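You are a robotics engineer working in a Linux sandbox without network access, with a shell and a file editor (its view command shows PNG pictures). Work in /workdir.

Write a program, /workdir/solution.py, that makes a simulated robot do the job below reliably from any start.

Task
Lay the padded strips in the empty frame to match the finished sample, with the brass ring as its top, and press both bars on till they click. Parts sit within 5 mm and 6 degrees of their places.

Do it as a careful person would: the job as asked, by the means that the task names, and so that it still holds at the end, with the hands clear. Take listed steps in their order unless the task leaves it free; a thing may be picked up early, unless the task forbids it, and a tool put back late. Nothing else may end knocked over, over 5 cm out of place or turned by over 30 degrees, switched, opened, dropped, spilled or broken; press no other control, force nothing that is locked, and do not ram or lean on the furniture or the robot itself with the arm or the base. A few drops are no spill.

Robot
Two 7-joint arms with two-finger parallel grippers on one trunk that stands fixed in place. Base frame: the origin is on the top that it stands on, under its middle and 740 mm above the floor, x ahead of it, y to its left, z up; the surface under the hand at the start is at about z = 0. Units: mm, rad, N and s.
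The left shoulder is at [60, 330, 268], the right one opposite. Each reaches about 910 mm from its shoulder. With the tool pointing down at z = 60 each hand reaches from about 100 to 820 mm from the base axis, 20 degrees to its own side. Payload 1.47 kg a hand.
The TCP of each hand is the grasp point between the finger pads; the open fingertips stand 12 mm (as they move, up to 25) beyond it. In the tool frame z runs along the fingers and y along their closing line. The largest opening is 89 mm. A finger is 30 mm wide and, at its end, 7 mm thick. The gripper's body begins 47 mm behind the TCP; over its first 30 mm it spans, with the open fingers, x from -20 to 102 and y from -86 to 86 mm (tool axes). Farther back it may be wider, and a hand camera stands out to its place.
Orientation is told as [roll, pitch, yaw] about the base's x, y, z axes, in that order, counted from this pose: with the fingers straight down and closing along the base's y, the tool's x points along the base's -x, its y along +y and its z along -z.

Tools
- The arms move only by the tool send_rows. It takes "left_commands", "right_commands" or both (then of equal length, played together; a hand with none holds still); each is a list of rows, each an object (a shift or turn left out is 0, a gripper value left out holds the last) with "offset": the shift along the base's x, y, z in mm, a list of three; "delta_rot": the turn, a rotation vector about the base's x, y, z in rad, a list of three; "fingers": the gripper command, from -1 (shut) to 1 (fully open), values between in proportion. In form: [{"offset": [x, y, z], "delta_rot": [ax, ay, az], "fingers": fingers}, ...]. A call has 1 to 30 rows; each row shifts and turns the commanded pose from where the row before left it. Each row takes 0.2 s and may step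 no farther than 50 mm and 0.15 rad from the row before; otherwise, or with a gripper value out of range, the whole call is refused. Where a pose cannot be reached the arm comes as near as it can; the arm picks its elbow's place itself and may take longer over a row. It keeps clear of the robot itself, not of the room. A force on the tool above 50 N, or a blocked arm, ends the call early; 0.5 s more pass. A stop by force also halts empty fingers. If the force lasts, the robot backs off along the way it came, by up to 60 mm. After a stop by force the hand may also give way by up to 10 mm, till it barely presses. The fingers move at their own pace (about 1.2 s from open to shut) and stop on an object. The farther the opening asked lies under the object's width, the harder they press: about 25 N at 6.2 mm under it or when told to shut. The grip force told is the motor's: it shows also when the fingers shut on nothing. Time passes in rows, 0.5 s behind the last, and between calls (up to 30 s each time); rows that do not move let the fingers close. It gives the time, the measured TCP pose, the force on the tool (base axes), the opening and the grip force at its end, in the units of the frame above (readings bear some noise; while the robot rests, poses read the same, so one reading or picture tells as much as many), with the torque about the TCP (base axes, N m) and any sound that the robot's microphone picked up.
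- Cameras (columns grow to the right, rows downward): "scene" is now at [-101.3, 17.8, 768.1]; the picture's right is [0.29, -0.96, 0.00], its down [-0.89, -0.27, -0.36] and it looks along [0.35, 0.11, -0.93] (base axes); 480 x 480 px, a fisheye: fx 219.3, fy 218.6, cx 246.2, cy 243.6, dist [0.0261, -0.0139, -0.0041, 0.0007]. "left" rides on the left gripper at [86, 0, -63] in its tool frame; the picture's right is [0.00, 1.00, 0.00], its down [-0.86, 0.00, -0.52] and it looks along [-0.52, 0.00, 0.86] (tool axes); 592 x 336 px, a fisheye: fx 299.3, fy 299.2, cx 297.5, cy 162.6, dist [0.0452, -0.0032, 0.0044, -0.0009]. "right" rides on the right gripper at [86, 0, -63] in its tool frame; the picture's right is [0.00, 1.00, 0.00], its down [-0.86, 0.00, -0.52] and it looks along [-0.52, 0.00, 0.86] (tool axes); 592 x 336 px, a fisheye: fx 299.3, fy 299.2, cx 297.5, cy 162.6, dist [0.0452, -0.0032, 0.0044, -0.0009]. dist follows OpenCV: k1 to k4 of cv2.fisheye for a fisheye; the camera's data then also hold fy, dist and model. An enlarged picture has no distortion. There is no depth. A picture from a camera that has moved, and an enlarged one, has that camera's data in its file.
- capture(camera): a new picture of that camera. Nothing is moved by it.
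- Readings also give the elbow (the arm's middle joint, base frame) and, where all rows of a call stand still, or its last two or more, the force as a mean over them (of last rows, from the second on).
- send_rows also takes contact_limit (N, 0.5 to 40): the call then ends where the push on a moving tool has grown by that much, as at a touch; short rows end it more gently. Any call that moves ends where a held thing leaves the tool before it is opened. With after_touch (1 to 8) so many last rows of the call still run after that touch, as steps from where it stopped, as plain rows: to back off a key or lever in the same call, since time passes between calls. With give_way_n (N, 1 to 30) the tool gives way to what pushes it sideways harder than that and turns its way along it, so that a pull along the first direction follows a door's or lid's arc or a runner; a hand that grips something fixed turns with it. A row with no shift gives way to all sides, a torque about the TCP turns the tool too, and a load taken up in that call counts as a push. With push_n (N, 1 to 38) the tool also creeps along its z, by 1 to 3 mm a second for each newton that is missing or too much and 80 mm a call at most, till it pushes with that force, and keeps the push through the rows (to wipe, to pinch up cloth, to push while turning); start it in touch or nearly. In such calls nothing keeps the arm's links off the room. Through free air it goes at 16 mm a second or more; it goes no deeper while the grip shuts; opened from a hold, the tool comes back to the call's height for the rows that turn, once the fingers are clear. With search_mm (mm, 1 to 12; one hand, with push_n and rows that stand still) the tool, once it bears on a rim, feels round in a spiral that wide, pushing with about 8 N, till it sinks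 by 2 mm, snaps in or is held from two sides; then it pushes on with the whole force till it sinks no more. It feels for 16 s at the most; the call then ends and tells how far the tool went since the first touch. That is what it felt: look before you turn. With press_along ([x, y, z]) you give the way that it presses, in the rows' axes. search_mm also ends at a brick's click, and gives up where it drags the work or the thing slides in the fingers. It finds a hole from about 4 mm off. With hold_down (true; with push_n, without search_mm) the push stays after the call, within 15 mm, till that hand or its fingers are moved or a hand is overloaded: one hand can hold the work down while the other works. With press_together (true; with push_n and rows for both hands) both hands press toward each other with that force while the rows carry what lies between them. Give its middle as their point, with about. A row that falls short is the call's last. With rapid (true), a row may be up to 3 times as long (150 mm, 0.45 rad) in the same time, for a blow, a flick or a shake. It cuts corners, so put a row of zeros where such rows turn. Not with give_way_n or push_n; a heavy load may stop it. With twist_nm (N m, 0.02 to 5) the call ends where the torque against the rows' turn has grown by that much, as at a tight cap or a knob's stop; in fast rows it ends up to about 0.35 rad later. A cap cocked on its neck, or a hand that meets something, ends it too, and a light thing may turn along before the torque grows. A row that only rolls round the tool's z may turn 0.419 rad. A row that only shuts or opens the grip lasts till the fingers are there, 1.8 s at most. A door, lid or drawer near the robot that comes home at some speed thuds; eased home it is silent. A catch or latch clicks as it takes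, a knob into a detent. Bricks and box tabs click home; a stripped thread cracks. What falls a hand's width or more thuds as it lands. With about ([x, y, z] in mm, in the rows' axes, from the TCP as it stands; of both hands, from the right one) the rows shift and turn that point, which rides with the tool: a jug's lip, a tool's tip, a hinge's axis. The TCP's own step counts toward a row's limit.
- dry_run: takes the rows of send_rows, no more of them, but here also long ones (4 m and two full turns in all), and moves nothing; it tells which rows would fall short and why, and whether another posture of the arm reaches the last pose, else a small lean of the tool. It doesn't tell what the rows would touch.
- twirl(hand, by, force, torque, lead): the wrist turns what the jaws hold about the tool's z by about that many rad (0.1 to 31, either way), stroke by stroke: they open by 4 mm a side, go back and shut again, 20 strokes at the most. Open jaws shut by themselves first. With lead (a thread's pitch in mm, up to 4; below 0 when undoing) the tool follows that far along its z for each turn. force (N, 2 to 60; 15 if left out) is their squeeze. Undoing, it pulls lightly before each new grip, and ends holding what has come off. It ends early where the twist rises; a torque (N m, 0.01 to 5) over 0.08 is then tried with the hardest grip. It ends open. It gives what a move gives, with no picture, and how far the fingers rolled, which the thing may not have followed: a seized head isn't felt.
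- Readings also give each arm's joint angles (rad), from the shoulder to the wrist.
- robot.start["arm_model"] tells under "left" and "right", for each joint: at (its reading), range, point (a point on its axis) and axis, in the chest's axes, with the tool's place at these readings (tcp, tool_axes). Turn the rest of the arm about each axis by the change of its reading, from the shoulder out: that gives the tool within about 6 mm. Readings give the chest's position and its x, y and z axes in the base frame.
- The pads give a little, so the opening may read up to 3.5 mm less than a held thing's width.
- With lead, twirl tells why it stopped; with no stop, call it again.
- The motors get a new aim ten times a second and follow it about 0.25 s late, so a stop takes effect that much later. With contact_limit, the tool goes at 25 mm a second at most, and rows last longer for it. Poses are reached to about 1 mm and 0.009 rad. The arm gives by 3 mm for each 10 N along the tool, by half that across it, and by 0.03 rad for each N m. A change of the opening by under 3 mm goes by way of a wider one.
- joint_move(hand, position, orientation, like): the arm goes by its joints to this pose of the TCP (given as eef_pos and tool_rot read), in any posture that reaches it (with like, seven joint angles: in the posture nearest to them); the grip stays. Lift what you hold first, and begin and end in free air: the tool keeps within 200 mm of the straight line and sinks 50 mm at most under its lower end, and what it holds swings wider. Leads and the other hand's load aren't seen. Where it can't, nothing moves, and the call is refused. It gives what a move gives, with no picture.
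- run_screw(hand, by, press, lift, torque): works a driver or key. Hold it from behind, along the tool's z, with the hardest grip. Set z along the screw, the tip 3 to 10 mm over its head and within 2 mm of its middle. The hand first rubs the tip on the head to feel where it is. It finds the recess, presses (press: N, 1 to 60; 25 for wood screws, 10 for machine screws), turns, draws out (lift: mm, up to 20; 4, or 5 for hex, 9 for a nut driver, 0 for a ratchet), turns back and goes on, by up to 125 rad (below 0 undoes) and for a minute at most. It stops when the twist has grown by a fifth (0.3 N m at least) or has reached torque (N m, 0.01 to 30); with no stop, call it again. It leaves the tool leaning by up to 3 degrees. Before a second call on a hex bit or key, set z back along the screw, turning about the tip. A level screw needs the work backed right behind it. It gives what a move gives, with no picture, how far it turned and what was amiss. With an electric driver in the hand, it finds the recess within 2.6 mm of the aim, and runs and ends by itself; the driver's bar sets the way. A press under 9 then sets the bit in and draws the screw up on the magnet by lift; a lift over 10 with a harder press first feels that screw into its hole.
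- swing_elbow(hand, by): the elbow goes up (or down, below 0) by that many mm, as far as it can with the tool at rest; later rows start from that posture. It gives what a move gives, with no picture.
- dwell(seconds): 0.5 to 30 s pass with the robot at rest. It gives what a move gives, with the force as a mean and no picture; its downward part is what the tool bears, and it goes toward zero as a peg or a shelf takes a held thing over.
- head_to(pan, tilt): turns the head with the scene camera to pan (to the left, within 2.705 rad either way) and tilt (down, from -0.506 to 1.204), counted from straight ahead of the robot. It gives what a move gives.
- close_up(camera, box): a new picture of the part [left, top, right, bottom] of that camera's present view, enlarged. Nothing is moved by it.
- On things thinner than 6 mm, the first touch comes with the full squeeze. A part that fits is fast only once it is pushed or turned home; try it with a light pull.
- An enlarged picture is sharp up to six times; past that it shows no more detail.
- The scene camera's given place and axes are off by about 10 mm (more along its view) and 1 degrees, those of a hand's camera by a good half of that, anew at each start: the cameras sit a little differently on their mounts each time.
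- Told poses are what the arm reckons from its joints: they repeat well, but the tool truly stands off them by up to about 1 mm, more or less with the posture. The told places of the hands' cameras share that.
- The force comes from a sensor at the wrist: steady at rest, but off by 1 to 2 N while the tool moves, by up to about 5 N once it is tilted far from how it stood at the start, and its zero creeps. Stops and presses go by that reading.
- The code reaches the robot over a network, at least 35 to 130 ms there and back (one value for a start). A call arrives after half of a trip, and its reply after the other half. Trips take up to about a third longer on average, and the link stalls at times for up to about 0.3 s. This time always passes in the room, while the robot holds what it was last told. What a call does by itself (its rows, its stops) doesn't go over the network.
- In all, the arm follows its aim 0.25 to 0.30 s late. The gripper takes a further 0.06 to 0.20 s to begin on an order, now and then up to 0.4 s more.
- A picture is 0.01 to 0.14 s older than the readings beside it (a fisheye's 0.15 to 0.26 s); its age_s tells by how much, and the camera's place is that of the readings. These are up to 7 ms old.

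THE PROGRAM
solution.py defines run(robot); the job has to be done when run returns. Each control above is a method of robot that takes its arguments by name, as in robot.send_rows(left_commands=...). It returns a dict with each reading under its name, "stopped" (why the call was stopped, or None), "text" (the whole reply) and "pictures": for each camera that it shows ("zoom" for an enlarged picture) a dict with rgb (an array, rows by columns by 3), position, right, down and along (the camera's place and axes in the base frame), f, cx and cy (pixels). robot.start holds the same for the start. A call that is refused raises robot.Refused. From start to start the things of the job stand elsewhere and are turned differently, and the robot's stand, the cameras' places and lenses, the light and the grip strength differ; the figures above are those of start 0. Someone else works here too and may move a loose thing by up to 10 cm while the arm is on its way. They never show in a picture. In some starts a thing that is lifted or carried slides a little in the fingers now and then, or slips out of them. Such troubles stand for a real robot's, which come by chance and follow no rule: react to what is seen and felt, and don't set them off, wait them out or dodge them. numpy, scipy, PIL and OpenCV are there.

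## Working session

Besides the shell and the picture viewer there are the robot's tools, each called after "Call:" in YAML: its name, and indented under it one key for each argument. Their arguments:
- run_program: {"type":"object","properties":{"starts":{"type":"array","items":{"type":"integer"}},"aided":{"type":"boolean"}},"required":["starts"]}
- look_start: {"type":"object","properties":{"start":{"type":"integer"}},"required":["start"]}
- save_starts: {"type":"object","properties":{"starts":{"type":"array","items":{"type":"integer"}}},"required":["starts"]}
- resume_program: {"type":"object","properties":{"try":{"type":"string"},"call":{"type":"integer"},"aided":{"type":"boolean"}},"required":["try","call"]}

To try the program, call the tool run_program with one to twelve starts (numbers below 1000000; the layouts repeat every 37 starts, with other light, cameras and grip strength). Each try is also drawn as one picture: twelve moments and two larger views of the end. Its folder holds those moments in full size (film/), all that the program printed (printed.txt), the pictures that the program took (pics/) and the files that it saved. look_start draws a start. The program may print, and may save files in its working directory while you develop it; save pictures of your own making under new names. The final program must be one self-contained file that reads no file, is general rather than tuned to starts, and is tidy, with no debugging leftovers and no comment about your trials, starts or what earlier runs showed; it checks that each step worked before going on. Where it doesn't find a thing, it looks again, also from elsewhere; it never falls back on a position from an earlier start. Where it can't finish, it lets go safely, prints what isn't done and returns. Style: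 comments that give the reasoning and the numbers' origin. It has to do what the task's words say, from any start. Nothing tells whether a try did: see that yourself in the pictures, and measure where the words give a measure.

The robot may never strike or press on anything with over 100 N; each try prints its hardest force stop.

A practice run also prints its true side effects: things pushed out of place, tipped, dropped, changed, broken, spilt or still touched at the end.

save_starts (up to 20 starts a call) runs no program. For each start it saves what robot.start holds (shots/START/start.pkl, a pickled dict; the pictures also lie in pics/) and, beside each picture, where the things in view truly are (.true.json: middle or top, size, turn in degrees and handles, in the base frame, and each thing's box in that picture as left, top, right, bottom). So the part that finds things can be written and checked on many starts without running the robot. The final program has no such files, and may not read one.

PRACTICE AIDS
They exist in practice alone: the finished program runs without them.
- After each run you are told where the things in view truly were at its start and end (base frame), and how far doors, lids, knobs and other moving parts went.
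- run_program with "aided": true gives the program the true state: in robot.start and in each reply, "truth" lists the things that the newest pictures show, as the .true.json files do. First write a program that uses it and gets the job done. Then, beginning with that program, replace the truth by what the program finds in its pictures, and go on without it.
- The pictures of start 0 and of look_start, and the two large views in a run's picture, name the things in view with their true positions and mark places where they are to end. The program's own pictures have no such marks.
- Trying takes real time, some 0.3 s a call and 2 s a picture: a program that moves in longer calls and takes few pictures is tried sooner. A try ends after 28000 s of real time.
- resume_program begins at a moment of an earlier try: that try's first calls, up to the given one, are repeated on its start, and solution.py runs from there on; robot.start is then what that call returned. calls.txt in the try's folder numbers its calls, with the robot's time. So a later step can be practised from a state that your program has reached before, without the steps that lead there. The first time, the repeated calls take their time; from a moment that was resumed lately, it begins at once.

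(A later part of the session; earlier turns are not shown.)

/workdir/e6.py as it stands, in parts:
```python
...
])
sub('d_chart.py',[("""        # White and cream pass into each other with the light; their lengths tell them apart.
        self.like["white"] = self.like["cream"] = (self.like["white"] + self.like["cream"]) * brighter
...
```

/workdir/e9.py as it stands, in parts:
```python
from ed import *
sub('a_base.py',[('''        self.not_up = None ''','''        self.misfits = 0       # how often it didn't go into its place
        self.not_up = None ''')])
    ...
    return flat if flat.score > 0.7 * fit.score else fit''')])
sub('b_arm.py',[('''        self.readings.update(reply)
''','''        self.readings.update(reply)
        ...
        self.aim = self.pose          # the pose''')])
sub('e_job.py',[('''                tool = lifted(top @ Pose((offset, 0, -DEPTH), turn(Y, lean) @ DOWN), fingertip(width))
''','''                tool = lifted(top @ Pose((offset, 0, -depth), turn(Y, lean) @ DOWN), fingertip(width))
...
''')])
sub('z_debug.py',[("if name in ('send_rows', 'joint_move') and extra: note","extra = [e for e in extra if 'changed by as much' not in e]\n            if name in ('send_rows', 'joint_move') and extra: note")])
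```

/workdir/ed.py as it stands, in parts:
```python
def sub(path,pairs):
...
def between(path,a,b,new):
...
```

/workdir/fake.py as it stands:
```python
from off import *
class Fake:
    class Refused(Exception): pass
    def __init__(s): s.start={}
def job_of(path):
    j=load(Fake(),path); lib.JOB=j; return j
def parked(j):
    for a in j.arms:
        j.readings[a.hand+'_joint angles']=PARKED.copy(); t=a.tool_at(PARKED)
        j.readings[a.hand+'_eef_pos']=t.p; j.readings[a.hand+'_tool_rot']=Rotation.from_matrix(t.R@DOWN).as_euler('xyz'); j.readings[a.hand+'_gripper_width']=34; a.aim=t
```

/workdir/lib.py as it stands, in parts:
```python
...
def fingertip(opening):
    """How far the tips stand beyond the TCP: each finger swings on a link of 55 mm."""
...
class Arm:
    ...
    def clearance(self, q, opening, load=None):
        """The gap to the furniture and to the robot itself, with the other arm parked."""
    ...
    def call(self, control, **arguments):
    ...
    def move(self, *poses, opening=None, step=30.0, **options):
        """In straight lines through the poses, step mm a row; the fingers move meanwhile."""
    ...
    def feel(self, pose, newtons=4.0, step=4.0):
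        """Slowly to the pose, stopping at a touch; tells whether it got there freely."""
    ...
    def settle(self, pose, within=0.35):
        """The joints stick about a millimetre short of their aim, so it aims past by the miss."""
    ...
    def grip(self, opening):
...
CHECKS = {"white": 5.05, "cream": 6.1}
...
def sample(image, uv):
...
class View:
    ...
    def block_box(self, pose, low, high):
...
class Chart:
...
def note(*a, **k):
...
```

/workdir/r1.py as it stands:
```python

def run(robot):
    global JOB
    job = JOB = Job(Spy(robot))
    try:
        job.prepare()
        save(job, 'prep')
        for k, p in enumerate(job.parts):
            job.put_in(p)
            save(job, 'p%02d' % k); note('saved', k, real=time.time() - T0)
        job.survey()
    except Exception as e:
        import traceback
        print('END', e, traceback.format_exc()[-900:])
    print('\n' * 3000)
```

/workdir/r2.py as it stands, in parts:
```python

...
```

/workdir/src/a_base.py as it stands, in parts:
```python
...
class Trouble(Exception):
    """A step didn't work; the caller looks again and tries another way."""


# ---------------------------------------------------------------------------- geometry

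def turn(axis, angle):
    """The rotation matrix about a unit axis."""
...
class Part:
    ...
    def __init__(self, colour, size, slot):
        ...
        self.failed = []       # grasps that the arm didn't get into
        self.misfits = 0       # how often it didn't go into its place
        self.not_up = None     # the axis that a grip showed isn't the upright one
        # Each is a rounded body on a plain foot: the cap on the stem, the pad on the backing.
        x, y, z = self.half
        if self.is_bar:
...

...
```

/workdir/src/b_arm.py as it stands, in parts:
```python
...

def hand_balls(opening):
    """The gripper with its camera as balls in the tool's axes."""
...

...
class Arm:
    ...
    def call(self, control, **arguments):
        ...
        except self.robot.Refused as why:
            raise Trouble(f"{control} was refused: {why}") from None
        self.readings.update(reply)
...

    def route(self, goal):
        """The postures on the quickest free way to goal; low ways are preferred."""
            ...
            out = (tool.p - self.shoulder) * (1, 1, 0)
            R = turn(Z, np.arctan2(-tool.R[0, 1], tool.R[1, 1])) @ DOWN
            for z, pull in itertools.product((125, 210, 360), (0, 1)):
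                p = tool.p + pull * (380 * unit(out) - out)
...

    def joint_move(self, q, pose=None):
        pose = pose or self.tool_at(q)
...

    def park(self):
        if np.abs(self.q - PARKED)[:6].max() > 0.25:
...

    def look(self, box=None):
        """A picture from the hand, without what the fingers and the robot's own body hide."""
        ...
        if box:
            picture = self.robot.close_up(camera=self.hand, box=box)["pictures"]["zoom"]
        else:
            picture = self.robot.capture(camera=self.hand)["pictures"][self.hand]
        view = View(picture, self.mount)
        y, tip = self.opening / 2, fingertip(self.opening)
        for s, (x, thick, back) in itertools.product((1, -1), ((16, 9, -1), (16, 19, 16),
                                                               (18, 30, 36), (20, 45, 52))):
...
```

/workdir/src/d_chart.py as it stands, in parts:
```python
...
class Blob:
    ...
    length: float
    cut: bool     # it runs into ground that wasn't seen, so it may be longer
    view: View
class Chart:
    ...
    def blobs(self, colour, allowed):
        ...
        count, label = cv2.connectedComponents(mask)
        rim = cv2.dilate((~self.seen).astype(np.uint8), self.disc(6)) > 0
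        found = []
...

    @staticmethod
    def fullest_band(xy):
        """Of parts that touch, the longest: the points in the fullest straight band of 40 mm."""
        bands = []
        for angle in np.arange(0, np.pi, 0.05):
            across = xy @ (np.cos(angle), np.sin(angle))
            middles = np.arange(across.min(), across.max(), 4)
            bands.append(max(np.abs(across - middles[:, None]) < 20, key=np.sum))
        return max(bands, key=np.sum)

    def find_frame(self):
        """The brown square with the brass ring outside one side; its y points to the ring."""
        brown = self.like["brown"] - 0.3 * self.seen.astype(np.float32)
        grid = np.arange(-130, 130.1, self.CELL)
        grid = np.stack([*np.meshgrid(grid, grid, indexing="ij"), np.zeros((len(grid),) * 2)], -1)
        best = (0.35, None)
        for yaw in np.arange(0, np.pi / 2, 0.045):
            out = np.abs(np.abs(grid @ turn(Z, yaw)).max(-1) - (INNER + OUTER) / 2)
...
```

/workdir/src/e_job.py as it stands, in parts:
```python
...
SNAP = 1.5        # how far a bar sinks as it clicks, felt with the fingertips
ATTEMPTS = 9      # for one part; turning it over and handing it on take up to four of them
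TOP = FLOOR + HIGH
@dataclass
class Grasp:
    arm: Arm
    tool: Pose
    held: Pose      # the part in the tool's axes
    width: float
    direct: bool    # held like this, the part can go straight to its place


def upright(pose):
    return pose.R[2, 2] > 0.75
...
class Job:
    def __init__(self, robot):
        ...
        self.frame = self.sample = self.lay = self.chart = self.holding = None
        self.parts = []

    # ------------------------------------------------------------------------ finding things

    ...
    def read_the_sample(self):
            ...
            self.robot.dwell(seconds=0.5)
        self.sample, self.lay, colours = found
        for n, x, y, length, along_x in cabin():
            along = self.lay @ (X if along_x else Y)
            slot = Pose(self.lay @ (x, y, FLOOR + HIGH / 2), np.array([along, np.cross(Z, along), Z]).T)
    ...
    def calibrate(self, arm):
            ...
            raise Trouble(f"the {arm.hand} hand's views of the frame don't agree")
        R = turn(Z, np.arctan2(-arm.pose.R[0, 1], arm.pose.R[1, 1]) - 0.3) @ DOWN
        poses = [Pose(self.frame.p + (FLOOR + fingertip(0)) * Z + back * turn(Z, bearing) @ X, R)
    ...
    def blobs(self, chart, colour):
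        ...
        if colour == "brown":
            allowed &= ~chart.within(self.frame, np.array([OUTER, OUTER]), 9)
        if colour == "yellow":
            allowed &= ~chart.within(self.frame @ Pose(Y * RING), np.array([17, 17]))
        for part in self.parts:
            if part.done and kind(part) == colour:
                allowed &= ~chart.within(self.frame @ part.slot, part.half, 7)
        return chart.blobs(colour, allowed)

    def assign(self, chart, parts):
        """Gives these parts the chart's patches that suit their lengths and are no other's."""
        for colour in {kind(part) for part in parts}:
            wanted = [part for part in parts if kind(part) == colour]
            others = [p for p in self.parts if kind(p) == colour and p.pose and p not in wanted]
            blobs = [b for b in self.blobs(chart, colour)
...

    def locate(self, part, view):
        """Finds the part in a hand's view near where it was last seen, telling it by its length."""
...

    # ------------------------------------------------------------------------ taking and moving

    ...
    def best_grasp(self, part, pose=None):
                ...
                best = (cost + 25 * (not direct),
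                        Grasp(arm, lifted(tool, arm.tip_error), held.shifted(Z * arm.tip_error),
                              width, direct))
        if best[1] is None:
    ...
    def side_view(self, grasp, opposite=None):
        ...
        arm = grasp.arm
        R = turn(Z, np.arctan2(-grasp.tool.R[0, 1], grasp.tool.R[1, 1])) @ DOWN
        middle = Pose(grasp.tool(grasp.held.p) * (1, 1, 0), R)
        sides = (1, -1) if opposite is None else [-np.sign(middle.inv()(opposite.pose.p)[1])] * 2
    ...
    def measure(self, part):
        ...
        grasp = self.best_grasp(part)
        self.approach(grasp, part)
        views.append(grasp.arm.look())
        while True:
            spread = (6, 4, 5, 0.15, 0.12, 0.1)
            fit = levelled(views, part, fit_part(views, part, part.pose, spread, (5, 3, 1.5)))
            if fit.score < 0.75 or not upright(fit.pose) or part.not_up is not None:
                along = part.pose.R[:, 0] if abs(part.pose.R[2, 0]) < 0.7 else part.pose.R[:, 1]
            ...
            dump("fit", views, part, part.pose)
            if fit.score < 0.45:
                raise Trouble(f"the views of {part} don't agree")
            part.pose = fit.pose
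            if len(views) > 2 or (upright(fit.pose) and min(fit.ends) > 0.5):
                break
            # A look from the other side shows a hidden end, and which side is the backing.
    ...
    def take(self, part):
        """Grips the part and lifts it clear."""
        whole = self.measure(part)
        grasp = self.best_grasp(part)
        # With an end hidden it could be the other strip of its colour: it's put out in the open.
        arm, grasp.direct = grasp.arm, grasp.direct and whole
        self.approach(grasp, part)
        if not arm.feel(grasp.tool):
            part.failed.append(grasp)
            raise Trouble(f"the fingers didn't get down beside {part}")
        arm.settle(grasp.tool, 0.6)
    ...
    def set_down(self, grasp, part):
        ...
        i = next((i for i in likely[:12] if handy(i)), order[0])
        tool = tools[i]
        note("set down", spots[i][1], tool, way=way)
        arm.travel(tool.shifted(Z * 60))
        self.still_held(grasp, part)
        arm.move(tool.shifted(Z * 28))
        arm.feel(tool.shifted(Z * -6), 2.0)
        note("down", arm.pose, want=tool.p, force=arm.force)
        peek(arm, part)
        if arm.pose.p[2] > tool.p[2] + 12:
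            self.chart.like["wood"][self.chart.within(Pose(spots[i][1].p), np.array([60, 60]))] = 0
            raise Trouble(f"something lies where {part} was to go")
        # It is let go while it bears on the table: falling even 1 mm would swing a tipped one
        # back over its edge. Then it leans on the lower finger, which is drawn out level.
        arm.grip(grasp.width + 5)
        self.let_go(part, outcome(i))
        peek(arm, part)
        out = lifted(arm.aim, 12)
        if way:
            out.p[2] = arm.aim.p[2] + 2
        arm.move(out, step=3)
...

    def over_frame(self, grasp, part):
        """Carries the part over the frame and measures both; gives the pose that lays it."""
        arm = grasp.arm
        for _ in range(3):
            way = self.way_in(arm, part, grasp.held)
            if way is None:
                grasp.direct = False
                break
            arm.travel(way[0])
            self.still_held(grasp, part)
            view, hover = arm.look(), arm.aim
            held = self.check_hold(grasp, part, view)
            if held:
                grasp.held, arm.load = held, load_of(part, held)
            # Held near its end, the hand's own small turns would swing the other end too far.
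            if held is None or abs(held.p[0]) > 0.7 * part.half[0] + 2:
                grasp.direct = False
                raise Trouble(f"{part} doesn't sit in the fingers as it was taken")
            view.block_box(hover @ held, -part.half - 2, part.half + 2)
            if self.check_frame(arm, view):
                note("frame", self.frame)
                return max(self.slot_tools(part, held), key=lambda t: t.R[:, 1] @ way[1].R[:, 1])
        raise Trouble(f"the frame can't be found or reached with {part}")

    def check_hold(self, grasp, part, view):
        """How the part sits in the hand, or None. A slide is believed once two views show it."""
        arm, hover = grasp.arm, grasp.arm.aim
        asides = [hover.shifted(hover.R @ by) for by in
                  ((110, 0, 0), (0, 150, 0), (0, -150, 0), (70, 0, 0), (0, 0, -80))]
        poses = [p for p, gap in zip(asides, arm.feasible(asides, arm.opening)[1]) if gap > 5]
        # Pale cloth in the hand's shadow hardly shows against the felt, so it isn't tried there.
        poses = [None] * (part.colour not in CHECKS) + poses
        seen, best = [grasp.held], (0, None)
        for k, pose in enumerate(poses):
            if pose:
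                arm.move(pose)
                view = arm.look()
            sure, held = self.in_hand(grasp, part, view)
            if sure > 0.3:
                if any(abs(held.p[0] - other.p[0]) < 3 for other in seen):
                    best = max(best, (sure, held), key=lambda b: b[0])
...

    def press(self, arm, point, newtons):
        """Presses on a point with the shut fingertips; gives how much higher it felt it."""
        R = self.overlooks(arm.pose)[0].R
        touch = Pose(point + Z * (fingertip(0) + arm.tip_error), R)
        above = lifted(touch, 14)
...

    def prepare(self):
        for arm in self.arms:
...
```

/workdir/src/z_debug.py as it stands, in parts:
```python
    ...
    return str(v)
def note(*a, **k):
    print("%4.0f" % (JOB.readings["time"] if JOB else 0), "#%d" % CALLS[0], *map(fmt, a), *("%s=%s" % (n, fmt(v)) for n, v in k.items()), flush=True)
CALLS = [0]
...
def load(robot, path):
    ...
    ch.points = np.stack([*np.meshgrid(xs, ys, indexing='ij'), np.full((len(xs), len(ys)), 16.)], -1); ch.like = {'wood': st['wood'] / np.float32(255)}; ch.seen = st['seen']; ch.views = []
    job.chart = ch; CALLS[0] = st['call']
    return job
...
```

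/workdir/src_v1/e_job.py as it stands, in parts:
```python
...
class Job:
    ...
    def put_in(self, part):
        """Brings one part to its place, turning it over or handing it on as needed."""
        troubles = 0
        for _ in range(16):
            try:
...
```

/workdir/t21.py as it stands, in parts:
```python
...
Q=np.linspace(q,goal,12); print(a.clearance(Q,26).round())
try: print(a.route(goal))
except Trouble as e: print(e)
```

```bash
cd /workdir && python3 - <<'E'
from ed import *
sub('a_base.py',[('''        self.misfits = 0       # how often it didn't go into its place
''','''        self.misfits = 0       # how often it didn't go into its place
        self.doubts = 0        # how often a look at it wasn't believed; each makes the next milder
        self.fell = False      # it may lie any way up
'''),
('''    """A step didn't work; the caller looks again and tries another way."""
''','''    """A step didn't work; the caller looks again and tries another way."""


class Refusal(Trouble):
    """The robot refused a call, so nothing has moved."""
''')])
sub('b_arm.py',[('raise Trouble(f"{control} was refused: {why}") from None','raise Refusal(f"{control} was refused: {why}") from None')])
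between('b_arm.py','    def route(self, goal)','    def joint_move',
'''    def stopovers(self, goal, many):
        """Postures above and beside the straight way to goal, to go round by."""
        tools = {share: self.tool_at(self.q + share * (goal - self.q))
                 for share in ((0, 0.5, 1) if many else (0, 0.33, 0.5, 0.67, 1))}
        poses = []
        for place, turned in itertools.product(tools.values(), repeat=2):
            if many or place is turned:
                out = (place.p - self.shoulder) * (1, 1, 0)
                # Drawn in toward the shoulder, a long part has room to turn clear of the easel.
                for spot, z in itertools.product([out, 380 * unit(out)] + [270 * unit(out)] * many,
                                                 (125, 210, 360)):
                    poses.append(Pose((*(self.shoulder + spot)[:2], z), straight_down(turned)))
        q, gaps = self.feasible(poses, self.opening)
        return q[gaps > 10]

    def route(self, goal, refused, many=False):
        """The postures on the quickest free way to goal; low ways are preferred."""
        if not refused and self.passable(self.q, goal):
            return [goal]
        nodes = np.vstack([self.q, goal, PARKED, self.stopovers(goal, many)])
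        heights = np.array([self.tool_at(n).p[2] for n in nodes])
        # Seconds at 0.8 rad/s and one for each stop; a dropped part falls less from a low way.
        cost = np.abs(nodes[:, None] - nodes).max(-1) / 0.8 + 1 + heights / 200
        for leg in refused:
            cost[np.ix_(*(np.abs(nodes - end).max(1) < 0.15 for end in leg))] = np.inf
        checked = set()
        while True:
            total, before = dijkstra(cost, indices=0, return_predecessors=True)
            if np.isinf(total[1]):
                if many:
                    raise Trouble(f"the {self.hand} arm finds no free way")
                return self.route(goal, refused, many=True)
            way = [1]
            while way[0]:
                way.insert(0, before[way[0]])
            # A blocked way is most often blocked near its ends, so those legs are tried first.
            legs = list(zip(way, way[1:]))
            for leg in legs[-1:] + legs[:-1]:
                if leg not in checked and not self.passable(*nodes[list(leg)]):
                    cost[leg] = np.inf
                    break
                checked.add(leg)
            else:
                return list(nodes[way[1:]])

''')
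between('b_arm.py','    def park(self)','    def look(self',
'''    def go(self, goal, pose=None):
        """By a free way to the posture goal; round another way where a leg is refused."""
        refused = []
        while True:
            way = self.route(goal, refused)
            try:
                for k, q in enumerate(way, 1):
                    self.joint_move(q, pose if k == len(way) else None)
                return
            except Refusal:
                refused.append((self.q, q))
                note("refused", self.pose, self.tool_at(q), q=self.q * 10, to=q * 10)
                if len(refused) == 3:
                    raise

    def park(self):
        if np.abs(self.q - PARKED)[:6].max() > 0.25:
            self.go(np.append(PARKED[:6], self.q[6] / 2))

    def travel(self, pose):
        """To the pose through free air, once the other arm is out of the way."""
        self.other.park()
        q, reached = self.postures([pose])
        if not reached[0]:
            raise Trouble(f"the {self.hand} arm can't reach {pose.p.round()}")
        self.go(q[0], pose)

''')
sub('b_arm.py',[('''def hand_balls(opening):''','''def straight_down(tool):
    """The tool's axes if it pointed straight down with its fingers closing the same way."""
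    return turn(Z, np.arctan2(-tool.R[0, 1], tool.R[1, 1])) @ DOWN


def hand_balls(opening):'''),
('''    def look(self, box=None):''','''    def look(self):'''),
('''        if box:
            picture = self.robot.close_up(camera=self.hand, box=box)["pictures"]["zoom"]
        else:
            picture = self.robot.capture(camera=self.hand)["pictures"][self.hand]
        view = View(picture, self.mount)
''','''        view = View(self.robot.capture(camera=self.hand)["pictures"][self.hand], self.mount)
''')])
sub('d_chart.py',[('rim = cv2.dilate((~self.seen).astype(np.uint8), self.disc(6)) > 0','rim = cv2.dilate((~(self.seen & allowed)).astype(np.uint8), self.disc(6)) > 0'),
("# it runs into ground that wasn't seen, so it may be longer","# it runs into ground that wasn't seen or was left out, so it may be longer")])
sub('e_job.py',[
('ATTEMPTS = 9      # for one part; turning it over and handing it on take up to four of them','DIP = 8.0         # in a tight gap, how much lower one end is held than the middle\nATTEMPTS = 14     # for one part; turning it over and handing it on take up to four of them'),
('''    direct: bool    # held like this, the part can go straight to its place
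''','''    direct: bool    # held like this, the part can go straight to its place
    slid: bool = False    # it may hang lower or more aslant than held says
    tries: int = 0        # how often it has set out for its place in this hold
'''),
('R = turn(Z, np.arctan2(-arm.pose.R[0, 1], arm.pose.R[1, 1]) - 0.3) @ DOWN','R = turn(Z, -0.3) @ straight_down(arm.pose)'),
('''        R = turn(Z, np.arctan2(-tool.R[0, 1], tool.R[1, 1])) @ DOWN
        middle = self.frame.p''','''        R = straight_down(tool)
        middle = self.frame.p'''),
('''        R = turn(Z, np.arctan2(-grasp.tool.R[0, 1], grasp.tool.R[1, 1])) @ DOWN
        middle = Pose(grasp.tool(grasp.held.p) * (1, 1, 0), R)''','''        middle = Pose(grasp.tool(grasp.held.p) * (1, 1, 0), straight_down(grasp.tool))'''),
('''            allowed &= ~chart.within(self.frame, np.array([OUTER, OUTER]), 9)
''','''            allowed &= (~chart.within(self.frame, np.array([OUTER, OUTER]), 9)
                        | chart.within(self.frame, np.array([INNER, INNER]), -12))
'''),
('''            if part.done and kind(part) == colour:
                allowed &= ~chart.within(self.frame @ part.slot, part.half, 7)
        return chart.blobs(colour, allowed)
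''','''            if part.done and kind(part) == colour:
                allowed &= ~chart.within(self.frame @ part.slot, part.half, 7)
        # A strip that fell may show its grey backing.
        turned_over = colour not in ("white", "brown") and any(
            part.fell and not part.done and kind(part) == colour for part in self.parts)
        return chart.blobs(colour, allowed) + (self.blobs(chart, "white") if turned_over else [])
'''),
('others = [p for p in self.parts if kind(p) == colour and p.pose and p not in wanted]','others = [p for p in self.parts if kind(p) in (colour, "white") and p.pose and p not in wanted]'),
])
E
grep -n "others = \[p for p" -A3 src/e_job.py
```

```text
206:            others = [p for p in self.parts if kind(p) in (colour, "white") and p.pose and p not in wanted]
207-            blobs = [b for b in self.blobs(chart, colour)
208-                     if not near_any(b.pose.p, [p.pose.p for p in others if not p.done])]
209-            # The further columns stand for not being seen: a misfit of 30 mm is as likely.
```

```bash
cd /workdir && python3 - <<'E'
from ed import *
sub('d_chart.py',[('rim = cv2.dilate((~(self.seen & allowed)).astype(np.uint8), self.disc(6)) > 0','rim = cv2.dilate((~self.seen).astype(np.uint8), self.disc(6)) > 0'),
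("# it runs into ground that wasn't seen or was left out, so it may be longer","# it runs into ground that wasn't seen, so it may be longer")])
sub('e_job.py',[('kind(p) in (colour, "white") and p.pose','kind(p) == colour and p.pose')])
between('e_job.py','    def locate(self, part, view)','    # ------------------------------------------------------------------------ taking',
'''    def in_frame(self, point):
        return np.abs(self.frame.inv()(point)[:2]).max() < OUTER + 10

    def guesses(self, part, view):
        """Flat poses where the view may show the part, for each of its patches of that colour."""
        around, eye = part.pose.p[:2], view.pose.p
        if self.in_frame(part.pose.p):
            # A bar that lies on a rail makes no patch of its own.
            yield [Pose.flat(*part.pose.p, part.pose.yaw)]
        for blob in self.blobs(Chart([view], around - 240, around + 240), kind(part)):
            short, fell_in = part.size[0] - blob.length, self.in_frame(blob.pose.p)
            if (short < -60 or (short > 45 and not (blob.cut or fell_in))
                    or near_any(blob.pose.p, part.mirages)):
                continue
            # Where only a piece of it shows, that may be either of its ends.
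            shifts = (0, short / 2, -short / 2) if short > 12 else (0,)
            # Its middle is half-way up a tray's step, or else it fell on the strips in the frame.
            yield [Pose(eye + (blob.pose(X * shift) - eye) * (eye[2] - z - 3) / (eye[2] - Chart.HEIGHT)
                        - 3 * Z, blob.pose.R) for z in (13, 33)[:1 + fell_in] for shift in shifts]

    def locate(self, part, view):
        """Finds the part in a hand's view near where it was last seen, telling it by its length."""
        self.block_sample(view)
        found = []
        # Parts bear out 0.7 of their outline or more, chance patches mostly under 0.6.
        need = max(0.45, 0.65 - 0.05 * (part.doubts + len(part.mirages)))
        for guesses in self.guesses(part, view):
            for guess in guesses:
                fit = self.fit_lying([view], part, guess, (8, 4, 1.5, 0.04, 0.04, 0.2), stretch=0.1)
                note("locate", part, fit.pose, length=fit.length, o=fit.outline, e=np.array(fit.ends), f=fit.faces)
                # An end out of view counts for less than one that is found, but doesn't refute.
                sure = fit.score * min(0.6 if end < 0 else end for end in fit.ends)
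                if sure > 0.25 and fit.outline > need and abs(fit.length - part.size[0]) < 10:
                    found.append((sure - np.linalg.norm((fit.pose.p - part.pose.p)[:2]) / 1000, fit.pose))
                    if sure > 0.6:
                        break
        if found:
            part.pose = max(found, key=lambda f: f[0])[1]
        return bool(found)

''')
sub('e_job.py',[
('''            if fit.score < 0.45:
                raise''','''            if fit.score < 0.45:
                part.doubts += 1
                if part.doubts % 2 == 0:
                    part.mirages.append(part.pose.p)
                raise'''),
('''        whole = self.measure(part)
        grasp = self.best_grasp(part)
''','''        whole = self.measure(part)
        off = (self.frame @ part.slot).inv() @ part.pose
        if whole and upright(off) and np.abs(off.p).max() < 3 and abs(np.sin(off.yaw)) < 0.04:
            # It has fallen into its place.
            arm = min(self.arms, key=lambda a: a.pose.p[2])
            return self.press_home(arm, part, arm.clicks)
        grasp = self.best_grasp(part)
'''),
('''        """Grips the part and lifts it clear."""''','''        """Grips the part and lifts it clear, unless it lies in its place."""'''),
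])
between('e_job.py','        tool = tools[i]\n','        # It is let go while it bears',
'''        tool = tools[i]
        note("set down", spots[i][1], tool, way=way)
        try:
            arm.travel(tool.shifted(Z * 60))
            self.still_held(grasp, part)
            if grasp.slid:
                # Its lower end touches first; 8 N turn it level between the pads.
                arm.feel(tool.shifted(Z * -8), 8.0)
            else:
                arm.move(tool.shifted(Z * 28))
                arm.feel(tool.shifted(Z * -6), 2.0)
                if arm.pose.p[2] > tool.p[2] + 12:
                    grasp.slid = True
                    raise Trouble(f"{part} met something above the table")
        except Trouble:
            self.chart.like["wood"][self.chart.within(Pose(spots[i][1].p), np.array([60, 60]))] = 0
            raise
        note("down", arm.pose, want=tool.p, force=arm.force)
''')
between('e_job.py','    def over_frame(self','    @staticmethod\n    def lower',
'''    def over_frame(self, grasp, part):
        """Carries the part over the frame and measures both; gives the pose that lays it."""
        arm = grasp.arm
        for _ in range(3):
            way = self.way_in(arm, part, grasp.held)
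            if way is None:
                break
            arm.travel(way[0])
            self.still_held(grasp, part)
            view, hover = arm.look(), arm.aim
            held = self.check_hold(grasp, part, view)
            if held is None:
                part.doubts += 1
                grasp.slid, grasp.direct = True, False
                raise Trouble(f"{part} doesn't sit in the fingers as it was taken")
            grasp.held, arm.load = held, load_of(part, held)
            # Held near its end, the hand's own small turns would swing the other end too far.
            if abs(held.p[0]) > 0.7 * part.half[0] + 2:
                break
            view.block_box(hover @ held, -part.half - 2, part.half + 2)
            if self.check_frame(arm, view):
                note("frame", self.frame)
                return max(self.slot_tools(part, held), key=lambda t: t.R[:, 1] @ way[1].R[:, 1])
        grasp.direct = False
        raise Trouble(f"{part} can't be laid as it is held, or the frame isn't where it was")

    def check_hold(self, grasp, part, view):
        """How the part sits in the hand, or None. A slide is believed once two views show it."""
        arm, hover, pale = grasp.arm, grasp.arm.aim, part.colour in CHECKS
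        asides = [hover.shifted(hover.R @ by) for by in
                  ((110, 0, 0), (0, 150, 0), (0, -150, 0), (70, 0, 0), (0, 0, -80))]
        poses = [p for p, gap in zip(asides, arm.feasible(asides, arm.opening)[1]) if gap > 5]
        # Pale cloth in the hand's shadow hardly shows against the felt, so it isn't tried there.
        poses = [None] * (not pale) + poses
        # One that has pitched between the pads still fits a level hold by about 0.55.
        need = max(0.3, (0.55 if pale else 0.68) - 0.1 * part.doubts)
        seen, best = [grasp.held], (need, None)
        for k, pose in enumerate(poses):
            if pose:
                arm.move(pose)
                view = arm.look()
            self.still_held(grasp, part)
            sure, held = self.in_hand(grasp, part, view)
            if sure > 0.3:
                if any(abs(held.p[0] - other.p[0]) < 3 for other in seen):
                    best = max(best, (sure, held), key=lambda b: b[0])
                seen.append(held)
            if best[1] and best[0] > need + 0.07 - 0.04 * k:
                break
        return best[1]

    def room_for_tips(self, grasp, tool):
        """How far over the pose tool the fingertips stay just above the strips that lie there."""
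        reach = fingertip(grasp.width) + grasp.arm.tip_error
        tips = tool([(x, s * (grasp.width / 2 + 3.5), reach) for x in (-15, 15) for s in (1, -1)])
        over_strips = any(box_distance((self.frame @ p.slot).inv()(tips)[:, :2], -p.half[:2],
                                       p.half[:2]).min() < 2 for p in self.parts if p.done)
        return (TOP + 1.0 - tips[:, 2].min()) * over_strips

    def lay_strip(self, grasp, part):
        arm = grasp.arm
        home = self.over_frame(grasp, part)
        rise = max(1.2, self.room_for_tips(grasp, home))
        away = self.frame.R @ self.lay @ (-1, 1, 0)
        axis = self.frame.R @ part.slot.R[:, 0]
        along = axis * (axis @ away)
        across = away - along
        against_rail = (self.frame.R @ part.slot.p) @ across > INNER - WIDE
        # After a misfit it starts farther off, to sweep home whatever stuck out into its place;
        # but over a rail with pegs there is no more room than 4.5 mm.
        aside = ASIDE * (1, 2.5, 4.5)[part.misfits % 3]
        by_along, by_across = (min(aside, 4.5) * way if against_rail and abs(way @ self.frame.R[:, 1]) > 0.5
                               else aside * way for way in (along, across))
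        note("lay", home, rise=rise, tight=against_rail, aside=aside)
        start = home.shifted(by_along + by_across)
        arm.move(start.shifted(Z * 60), start.shifted(Z * (HIGH + 8)))
        part.misfits += 1
        if against_rail:
            # The gap is hardly wider than the strip. The rail is lower than the strips, so this
            # one is first slid against them over it; then its leading end is dipped, to meet
            # the end rail while the other end still clears the one opposite.
            step = RAIL - FLOOR
            high = self.lower(grasp, part, start.shifted(Z * step), max(rise - step, 2.5))
            level = home.shifted(by_along - OVERRUN * across + Z * (step + high))
            arm.move(level, step=2)
            arm.settle(level)
            note("level", arm.pose, want=level.p, force=arm.force)
            middle = Pose((self.frame @ part.slot).p)
            dipped = middle @ Pose(R=turn(np.cross(along, Z), DIP / part.half[0])) @ middle.inv() @ home
            # It no longer presses on its neighbours, or it would drag the frame along by them.
            end = dipped.shifted(Z * max(DIP + high - 0.5, self.room_for_tips(grasp, dipped))
                                 - 2 * OVERRUN * along)
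            lag = (arm.aim.p - arm.pose.p) * (1, 1, 0)
            end = end.shifted(Z * self.lower(grasp, part, end.shifted(by_along + lag), 0))
        else:
            end = home.shifted(Z * self.lower(grasp, part, start, rise) - OVERRUN * away)
        arm.move(end, step=2)
        arm.settle(end)
        note("end", arm.pose, want=end.p, force=arm.force, turn=rotvec(end.R @ arm.pose.R.T))
        self.still_held(grasp, part)
        arm.grip(grasp.width + 7)
        self.let_go(part, self.frame @ part.slot)
        self.press_home(arm, part, arm.clicks)

''')
between('e_job.py','    @staticmethod\n    def lower','    def press(self',
'''    @staticmethod
    def lower(grasp, part, floor, height):
        """Lowers the held part to that height over the pose floor; gives the height it's left at."""
        arm = grasp.arm
        if arm.feel(floor.shifted(Z * height), 3.0):
            return height
        met = arm.pose.p[2] - floor.p[2]
        note("lower", arm.pose, met=met, force=arm.force)
        # Rails and strips stand 8 to 18 mm over the felt. A touch much lower than that only
        # means that the part hangs low in the fingers; a higher one, that it hangs aslant.
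        if met > HIGH + 1:
            grasp.slid, grasp.direct = True, False
        if met > 4.5:
            raise Trouble(f"{part} met something {met:.1f} mm too high")
        return max(height, met + 1)

''')
sub('e_job.py',[('''        R = self.overlooks(arm.pose)[0].R
        touch = Pose(point + Z * (fingertip(0) + arm.tip_error), R)''','''        touch = Pose(point + Z * (fingertip(0) + arm.tip_error), straight_down(arm.pose))''')])
between('e_job.py','    @staticmethod\n    def rise','    def prepare(self)',
'''    def press_home(self, arm, part, clicks):
        """Presses on a part that lies in its place, and calls it done if it lies as it should."""
        place = self.frame @ part.slot
        if part.is_bar:
            # Free of the fingers, it centres itself on the pegs as it is pressed.
            for along, newtons in ((0, 10.0), (PEG_ALONG, 25.0), (-PEG_ALONG, 25.0), (0, 25.0)):
                proud = self.press(arm, place((along, 0, BAR[2] / 2 - SNAP)), newtons)
                # Still on top of a peg, it isn't forced.
                if abs(proud) > PEG - 3 or (arm.clicks > clicks and abs(proud) < 2):
                    break
            if arm.clicks == clicks:
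                print(f"no click was heard from {part}")
        else:
            # A light touch tells whether it lies on the felt; a firm one frees it if it's wedged.
            proud = self.press(arm, place(Z * HIGH / 2), 3.0)
            if proud > 1.5:
                proud = self.press(arm, place(Z * HIGH / 2), 12.0)
        part.done = abs(proud) < 2
        arm.move(arm.aim.shifted(Z * 8), arm.aim.shifted(Z * 55), opening=32)
        if not part.done:
            raise Trouble(f"{part} doesn't lie flat in its place: its top is off by {proud:.1f} mm")
        part.pose = place

    def fit_bar(self, grasp, part):
        arm, clicks = grasp.arm, grasp.arm.clicks
        home = self.over_frame(grasp, part)
        middle = self.frame @ part.slot
        arm.move(home.shifted(Z * 50), home.shifted(Z * (PEG + 5)))
        # The pegs' chamfers catch it from 1.3 mm off. If it comes down on their tops instead,
        # it is tried that much to each side and turned each way, as along, across and yaw.
        for by in [(0, 0, 0), *(s * np.diag([1.4, 1.1, 0.014])[i] for i in (1, 0, 2) for s in (1, -1)),
                   *box_points((-1.6, -1.3, 0), (1.6, 1.3, 0))[::2]]:
            above = (slid(middle, by) @ middle.inv() @ home).shifted(Z * (PEG + 2.5))
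            arm.move(arm.aim.shifted(Z * (above.p[2] - arm.aim.p[2])), above)
            arm.settle(above)
            arm.feel(arm.aim.shifted(Z * -PEG), 8.0, step=1.5)
            note("on pegs", np.array(by), high=arm.pose.p[2] - home.p[2], force=arm.force)
            self.still_held(grasp, part)
            if arm.pose.p[2] - home.p[2] < PEG - 3:
                break
        else:
            raise Trouble(f"{part} doesn't find the pegs")
        arm.grip(grasp.width + 10)
        self.let_go(part, middle)
        self.press_home(arm, part, clicks)

    # ------------------------------------------------------------------------ the whole

    def recover(self, part):
        """After trouble: a lost part is written off, and the hands go up out of the clutter."""
        grasp = self.holding
        if grasp:
            # Fingers that have lost their part need a moment to shut.
            grasp.arm.call("dwell", seconds=0.5)
            if grasp.arm.opening < grasp.width - 5:
                fell_at = grasp.arm.pose @ grasp.held
                self.let_go(part, Pose.flat(*fell_at.p[:2], 13, fell_at.yaw))
                part.fell = True
        for arm in self.arms:
            arm.aim = arm.pose
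            if arm.pose.p[2] < 95:
                arm.move(arm.aim.shifted(Z * (100 - arm.aim.p[2])), step=15, contact_limit=20)

    def step(self, part):
        grasp = self.holding
        if grasp is None:
            self.take(part)
        elif not grasp.direct or grasp.tries == 2:
            # After two failures in one hold, the hold itself is in doubt.
            grasp.slid |= grasp.tries == 2
            self.set_down(grasp, part)
        else:
            grasp.tries += 1
            (self.fit_bar if part.is_bar else self.lay_strip)(grasp, part)

    def put_in(self, part):
        """Brings one part to its place, turning it over or handing it on as needed."""
        troubles = 0
        for _ in range(2 * ATTEMPTS):
            try:
                self.step(part)
            except FAILURES as why:
                print(why)
                self.recover(part)
            if part.done:
                return
        raise Trouble(f"{part} couldn't be put in")

''')
sub('e_job.py',[('''        troubles = 0
        for _ in range(2 * ATTEMPTS):''','''        for _ in range(STEPS):'''),
('ATTEMPTS = 14     # for one part; turning it over and handing it on take up to four of them','STEPS = 24        # allowed for one part; it needs two, and two more each time it is put down')])
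sub('a_base.py',[('''    """The robot refused a call, so nothing has moved."""
''','''    """The robot refused a call, so nothing has moved."""


# A picture that shows next to nothing can also leave a fit without anything to go by.
FAILURES = (Trouble, ValueError, IndexError, cv2.error)
''')])
sub('z_debug.py',[('def note(*a, **k):\n    print(','import builtins, traceback\ndef print(*a, **k):\n    note("TROUBLE", *a)\n    if a and isinstance(a[0], Exception) and not isinstance(a[0], Trouble): builtins.print(traceback.format_exc()[-900:])\ndef note(*a, **k):\n    builtins.print(')])
E
sed -n '/def prepare/,$p' src/e_job.py
```

```text
    def prepare(self):
        for arm in self.arms:
            arm.joint_move(PARKED)
        self.read_the_sample()
        self.survey()
        if not self.spot_frame(self.chart):
            raise Trouble("the frame can't be found")
        first = self.frame
        for arm in sorted(self.arms, key=lambda a: -np.linalg.norm(a.shoulder - self.frame.p)):
            self.calibrate(arm)
            note("calibrated", arm.hand, self.frame, mount=arm.mount * (1, 1, 1, 100, 100, 100), tip=arm.tip_error)
        # The frame, now known well, shows how far the scene camera's told place is off,
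        # provided that it still stands where that camera first saw it.
        self.survey()
        seen = self.chart.find_frame()
        if seen and np.linalg.norm(first.p - seen[0].p) < 6 and np.linalg.norm(self.frame.p - first.p) < 40:
            off = self.frame.p - seen[0].p
            self.scene_mount[:3] = off @ self.chart.views[0].told.R
            self.sample = self.sample.shifted(off)
        else:
            self.spot_frame(self.chart)
        self.resurvey()
```

```bash
cd /workdir && python3 - <<'E'
from ed import *
sub('e_job.py',[
('''        off = (self.frame @ part.slot).inv() @ part.pose
        if whole and upright(off) and np.abs(off.p).max() < 3 and abs(np.sin(off.yaw)) < 0.04:
            # It has fallen into its place.
            arm = min(self.arms, key=lambda a: a.pose.p[2])
            return self.press_home(arm, part, arm.clicks)
''',''),
('''        self.approach(grasp, part)
        if not arm.feel(grasp.tool):''','''        self.approach(grasp, part)
        off = (self.frame @ part.slot).inv() @ part.pose
        if upright(off) and np.abs(off.p).max() < 3 and abs(np.sin(off.yaw)) < 0.04:
            self.press_home(arm, part, arm.clicks)
            return
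        if not arm.feel(grasp.tool):'''),
('''class Grasp:
    arm: Arm
''','''class Grasp:
    arm: Arm
    part: Part
'''),
('Grasp(arm, lifted(tool, arm.tip_error), held.shifted(Z * arm.tip_error),\n                              width, direct))','Grasp(arm, part, lifted(tool, arm.tip_error), held.shifted(Z * arm.tip_error),\n                              width, direct))'),
('''        self.parts = []

''','''        self.parts, self.ready = [], False

'''),
('''        self.sample, self.lay, colours = found
''','''        self.sample, self.lay, colours = found
        self.parts = []
'''),
])
between('e_job.py','    def recover(self, part)',None,
'''    def prepare(self):
        """Reads the sample, finds the frame and the parts, and fits the cameras to them."""
        self.read_the_sample()
        self.survey()
        if not self.spot_frame(self.chart):
            raise Trouble("the frame can't be found")
        first = self.frame
        for arm in sorted(self.arms, key=lambda a: -np.linalg.norm(a.shoulder - self.frame.p)):
            self.calibrate(arm)
            note("calibrated", arm.hand, self.frame, mount=arm.mount * (1, 1, 1, 100, 100, 100), tip=arm.tip_error)
        # The frame, now known well, shows how far the scene camera's told place is off,
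        # provided that it still stands where that camera first saw it.
        self.survey()
        seen = self.chart.find_frame()
        if seen and np.linalg.norm(first.p - seen[0].p) < 6 and np.linalg.norm(self.frame.p - first.p) < 40:
            off = self.frame.p - seen[0].p
            self.scene_mount[:3] += off @ self.chart.views[0].told.R
            self.sample = self.sample.shifted(off)
        else:
            self.spot_frame(self.chart)
        self.resurvey()
        self.ready = True
        save(self, "prep")

    def step(self):
        """The next thing to do, from what is known now."""
        grasp = self.holding
        if not self.ready:
            self.prepare()
        elif grasp is None:
            self.take(self.left_over()[0])
        elif not grasp.direct or grasp.tries == 2:
            # After two failures in one hold, the hold itself is in doubt.
            grasp.slid |= grasp.tries == 2
            self.set_down(grasp, grasp.part)
        else:
            grasp.tries += 1
            (self.fit_bar if grasp.part.is_bar else self.lay_strip)(grasp, grasp.part)

    def left_over(self):
        return [part for part in self.parts if not part.done]

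    def recover(self):
        """After trouble: a lost part is written off, and the hands go up out of the clutter."""
        grasp = self.holding
        if grasp:
            # Fingers that have lost their part need a moment to shut.
            grasp.arm.call("dwell", seconds=0.5)
            if grasp.arm.opening < grasp.width - 5:
                fell_at = grasp.arm.pose @ grasp.held
                self.let_go(grasp.part, Pose.flat(*fell_at.p[:2], 13, fell_at.yaw))
                grasp.part.fell = True
        for arm in self.arms:
            if arm.pose.p[2] < 95:
                arm.move(arm.aim.shifted(Z * (100 - arm.aim.p[2])), step=15, contact_limit=20)
            if not self.ready:
                arm.park()

    def attempt(self, action):
        """Tells whether the action went through; if not, says why and makes the hands safe."""
        for next_action in (action, self.recover):
            try:
                next_action()
                return next_action is action
            except FAILURES as why:
                print(why)
        return False

    def work(self):
        """Steps on until all is done, or until STEPS in a row have finished no part."""
        for arm in self.arms:
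            self.attempt(lambda: arm.joint_move(PARKED))
        fruitless = 0
        while (self.left_over() or not self.ready) and fruitless < STEPS:
            before = len(self.left_over())
            self.attempt(self.step)
            fruitless += 1 if self.ready else STEPS / 4
            if len(self.left_over()) < before:
                fruitless = 0
                save(self, "p%02d" % (18 - len(self.left_over())))
                note("saved", 18 - len(self.left_over()), real=time.time() - T0)

    def release_here(self):
        """Lowers what is held onto whatever lies under it and lets go."""
        grasp, arm = self.holding, self.holding.arm
        arm.feel(Pose((*arm.aim.p[:2], 20), arm.aim.R), 3.0)
        arm.grip(grasp.width + 12)
        self.let_go(grasp.part, None)
        self.recover()

    def leave(self):
        """Puts down what is still held and takes both hands away."""
        if self.holding:
            self.attempt(lambda: self.set_down(self.holding, self.holding.part))
        if self.holding:
            self.attempt(self.release_here)
        for arm in self.arms:
            self.attempt(arm.park)
''')
open('/workdir/src/f_run.py','w').write('''

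def run(robot):
    job = Job(robot)
    job.work()
    job.leave()
    if not job.ready:
        print("Not done: the sample or the frame couldn't be made out, so nothing was laid.")
    elif job.left_over():
        print("Not done:", ", ".join(map(str, job.left_over())))
    else:
        print("All strips are laid and both bars are on.")
''')
open('/workdir/r1.py','w').write('''

def run(robot):
    global JOB
    job = JOB = Job(Spy(robot))
    job.work()
    job.leave()
    note("END", *job.left_over(), real=time.time() - T0)
    builtins.print('\\n' * 3000)
''')
open('/workdir/r2.py','w').write('''

def run(robot):
    global JOB
    job = JOB = load(Spy(robot), '/workdir/runs/019_start1/p12.pkl')
    job.work()
    job.leave()
    note("END", *job.left_over(), real=time.time() - T0)
    builtins.print('\\n' * 3000)
''')
sub('z_debug.py',[('job.chart = ch; CALLS[0]','job.ready = True; job.chart = ch; CALLS[0]')])
sub('e_job.py',[('''        for arm in self.arms:
            self.attempt(lambda: arm.joint_move(PARKED))
        fruitless = 0''','''        fruitless = 0'''),
('''        self.read_the_sample()
        self.survey()
        if not self.spot''','''        if not self.furniture:
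            # Nothing is known of the room yet, but straight up from the start the way is free.
            for arm in self.arms:
                arm.joint_move(PARKED)
        self.read_the_sample()
        self.survey()
        if not self.spot'''),
('''            if not self.ready:
                arm.park()
''','''            if not self.ready:
                # The scene camera is needed next.
                arm.park()
''')])
E
cat build.sh; cat > final.sh <<'E'
#!/bin/sh
cat src/[a-y]_*.py | grep -v '^\s*\(note\|dump\|peek\|save\)(' > ${1:-solution.py}
python3 -m py_compile ${1:-solution.py}
E
chmod +x final.sh; ./final.sh /tmp/f.py && ./build.sh r1.py && python3 t21.py 2>&1 | sed 's/a.route(goal)//' | tail -4; sed -i 's/a.route(goal)/a.route(goal,[])/' t21.py; time python3 t21.py | tail -5
```

```text
#!/bin/sh
cat src/[a-y]_*.py src/z_debug.py > lib.py
cat lib.py "$1" > solution.py
  File "/workdir/t21.py", line 10, in <module>
    try: print()
               ~~~~~~~^^^^^^
TypeError: Arm.route() missing 1 required positional argument: 'refused'
   0 #688 TROUBLE <497.5 -357.9 44.3|0.124 0.050 0.056> <-59.1 0.0 26.0|0.000 0.000 -0.000> True
   0 #688 TROUBLE <343.7 -123.3 112.0|0.000 0.000 -1.563> <239.0 -97.0 49.0|0.000 0.000 -1.563>
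   0 #688 TROUBLE [-0.1 0.1 0 2.3 0.2 0.8 2.9] [0.6 -0.2 0 2.6 -0 0.7 -1]
   0 #688 TROUBLE [26 -67 -21 38 67 63 63 70 85 108 138 134]
   0 #688 TROUBLE the right arm finds no free way
real	0m3.637s
user	0m3.121s
sys	0m0.282s
```

```bash
cd /workdir && echo "print=builtins.print" >> off.py && cat >> t21.py <<'E'
S=a.stopovers(goal,True)
for n in S:
    t=a.tool_at(n); print(t.p.round(),n.round(1),'from',a.passable(q,n),'to',a.passable(n,goal), a.clearance(np.linspace(q,n,8),26).round())
E
python3 t21.py | head -50 | cut -c1-150
```

```text
<0.0 0.0 0.0|0.000 0.000 0.000> [  728. -3000. -1000.] [3000. 3000. 3000.]
<0.0 0.0 0.0|0.000 0.000 0.000> [-3000. -3000. -1000.] [3000. -858. 3000.]
<0.0 0.0 0.0|0.000 0.000 0.000> [  250.   490. -1000.] [3000. 3000. 3000.]
<611.4 -184.8 126.5|1.131 0.027 -1.515> [-118 -125 -200] [118 145   8]
<611.4 -184.8 0.0|0.000 0.000 -1.515> [-105  -75    0] [105 150  35]
<497.5 -357.9 44.3|0.124 0.050 0.056> <-59.1 0.0 26.0|0.000 0.000 -0.000> True
<343.7 -123.3 112.0|0.000 0.000 -1.563> <239.0 -97.0 49.0|0.000 0.000 -1.563>
[-0.11  0.14  0.    2.27  0.16  0.81  2.87] [ 0.63 -0.21  0.    2.63 -0.    0.72 -0.95]
[ 26. -67. -21.  38.  67.  63.  63.  70.  85. 108. 138. 134.]
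the right arm finds no free way
[ 498. -358.  125.] [-0.1  0.   0.   2.3 -0.   0.8  0.7] from False to True [ 26. -27. -49. -11.  35.  59.  71.  76.]
[ 498. -358.  210.] [-0.1 -0.1  0.   2.2 -0.   1.   0.7] from False to True [ 26. -28. -41.   2.  54.  92.  99. 109.]
[ 498. -358.  360.] [-0.1 -0.1  0.   1.8 -0.   1.5  0.7] from False to True [ 26. -30. -37.  13.  75. 121. 144. 138.]
[ 439. -354.  125.] [-0.1 -0.1  0.   2.5 -0.   0.8  0.7] from False to True [ 26. -28. -34.  12.  55.  91. 103. 108.]
[ 439. -354.  210.] [-0.1 -0.3  0.   2.4 -0.   1.   0.7] from False to True [ 26. -30. -25.  26.  85. 127. 143. 150.]
[ 439. -354.  360.] [-0.1 -0.3  0.   2.  -0.   1.5  0.7] from False to True [ 26. -32. -21.  37. 106. 157. 177. 177.]
[ 329. -347.  125.] [-0.1 -0.6  0.   2.9 -0.   0.8  0.7] from False to True [ 26. -31.  -1.  59. 111. 118.  97.  74.]
[ 329. -347.  210.] [-0.1 -0.7  0.   2.7 -0.   1.2  0.7] from False to True [ 26. -33.   9.  76. 147. 147. 133.  79.]
[ 329. -347.  360.] [-0.1 -0.7  0.   2.3 -0.   1.6  0.7] from False to True [ 26. -34.  10.  83. 167. 177. 166.  91.]
[ 498. -358.  125.] [-0.1  0.   0.   2.3 -0.   0.8 -1.6] from False to True [ 26. -50.  34.  66.  66.  33.  47.  60.]
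[ 498. -358.  210.] [-0.1 -0.1  0.   2.2 -0.   1.  -1.6] from False to True [ 26. -47.  43.  78.  75.  52.  75. 107.]
[ 498. -358.  360.] [-0.1 -0.1  0.   1.8 -0.   1.5 -1.6] from False to True [ 26. -46.  48.  86.  87.  89. 121. 165.]
[ 439. -354.  125.] [-0.1 -0.1  0.   2.5 -0.   0.8 -1.6] from False to True [ 26. -43.  45.  81.  81.  65.  74. 102.]
[ 439. -354.  210.] [-0.1 -0.3  0.   2.4 -0.   1.  -1.6] from False to True [ 26. -38.  59. 100.  98.  87. 120. 158.]
[ 439. -354.  360.] [-0.1 -0.3  0.   2.  -0.   1.5 -1.6] from False to True [ 26. -38.  64. 108. 112. 123. 166. 177.]
[ 329. -347.  125.] [-0.1 -0.6  0.   2.9 -0.   0.8 -1.6] from False to True [ 26. -26.  72. 120. 100.  70.  97.  74.]
[ 329. -347.  210.] [-0.1 -0.7  0.   2.7 -0.   1.2 -1.6] from False to True [ 26. -21.  93. 142. 103.  73. 133. 118.]
[ 329. -347.  360.] [-0.1 -0.7  0.   2.3 -0.   1.6 -1.6] from False to True [ 26. -23.  95. 152. 124.  92. 157. 166.]
[ 439. -220.  125.] [ 0.3 -0.1  0.   2.5 -0.   0.8  1. ] from False to True [ 26. -49. -42.   2.  48.  74.  72.  73.]
[ 439. -220.  210.] [ 0.3 -0.2  0.   2.3 -0.   1.   1. ] from False to True [ 26. -51. -33.  16.  74. 112. 120. 126.]
[ 439. -220.  360.] [ 0.3 -0.3  0.   1.9 -0.   1.5  1. ] from False to True [ 26. -53. -28.  28.  96. 143. 166. 177.]
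[ 425. -224.  125.] [ 0.3 -0.1  0.   2.5 -0.   0.8  1. ] from False to True [ 26. -49. -37.   8.  53.  83.  82.  84.]
[ 425. -224.  210.] [ 0.3 -0.3  0.   2.4 -0.   1.   1. ] from False to True [ 26. -51. -29.  23.  83. 122. 132. 139.]
[ 425. -224.  360.] [ 0.3 -0.3  0.   2.  -0.   1.5  1. ] from False to True [ 26. -53. -24.  34. 104. 153. 177. 177.]
[ 319. -255.  125.] [ 0.3 -0.6  0.   2.9 -0.   0.8  1. ] from False to True [ 26. -51.  -4.  57. 109. 118.  97.  74.]
[ 319. -255.  210.] [ 0.3 -0.7  0.   2.7 -0.   1.2  1. ] from False to True [ 26. -49.   6.  73. 146. 147. 133. 118.]
[ 319. -255.  360.] [ 0.3 -0.7  0.   2.3 -0.   1.6  1. ] from False to True [ 26. -51.   7.  81. 166. 177. 177. 143.]
[ 439. -220.  125.] [ 0.3 -0.1  0.   2.5 -0.   0.8 -1.3] from False to True [ 26. -47.  40.  54.  41.  47.  65.  93.]
[ 439. -220.  210.] [ 0.3 -0.2  0.   2.3 -0.   1.  -1.3] from False to True [ 26. -43.  51.  78.  65.  73. 110. 145.]
[ 439. -220.  360.] [ 0.3 -0.3  0.   1.9 -0.   1.5 -1.3] from False to True [ 26. -42.  57.  86.  83. 111. 157. 177.]
[ 425. -224.  125.] [ 0.3 -0.1  0.   2.5 -0.   0.8 -1.3] from False to True [ 26. -45.  43.  59.  46.  54.  74. 105.]
[ 425. -224.  210.] [ 0.3 -0.3  0.   2.4 -0.   1.  -1.3] from False to True [ 26. -41.  56.  84.  73.  84. 122. 158.]
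[ 425. -224.  360.] [ 0.3 -0.3  0.   2.  -0.   1.5 -1.3] from False to True [ 26. -40.  61.  92.  91. 120. 169. 177.]
[ 319. -255.  125.] [ 0.3 -0.6  0.   2.9 -0.   0.8 -1.3] from False to True [ 26. -28.  70. 103. 104.  57.  96.  74.]
[ 319. -255.  210.] [ 0.3 -0.7  0.   2.7 -0.   1.2 -1.3] from False to True [ 26. -24.  90. 124. 126.  59.  97. 118.]
[ 319. -255.  360.] [ 0.3 -0.7  0.   2.3 -0.   1.6 -1.3] from False to True [ 26. -25.  92. 138. 146.  78. 111. 167.]
[ 344. -123.  125.] [ 0.6 -0.2  0.   2.6 -0.   0.8 -2.6] from False to True [ 26. -17.  59.  50.  70. 118.  64.  48.]
[ 344. -123.  210.] [ 0.6 -0.4  0.   2.5 -0.   1.1 -2.6] from False to True [ 26. -13.  74.  73. 101. 154. 111.  86.]
[ 344. -123.  360.] [ 0.6 -0.4  0.   2.1 -0.   1.5 -2.6] from False to True [ 26. -12.  87.  82. 120. 177. 157. 150.]
[ 367. -106.  125.] [ 0.6 -0.1  0.   2.5 -0.   0.8 -2.6] from False to True [ 26. -21.  51.  41.  56. 100.  49.  28.]
```

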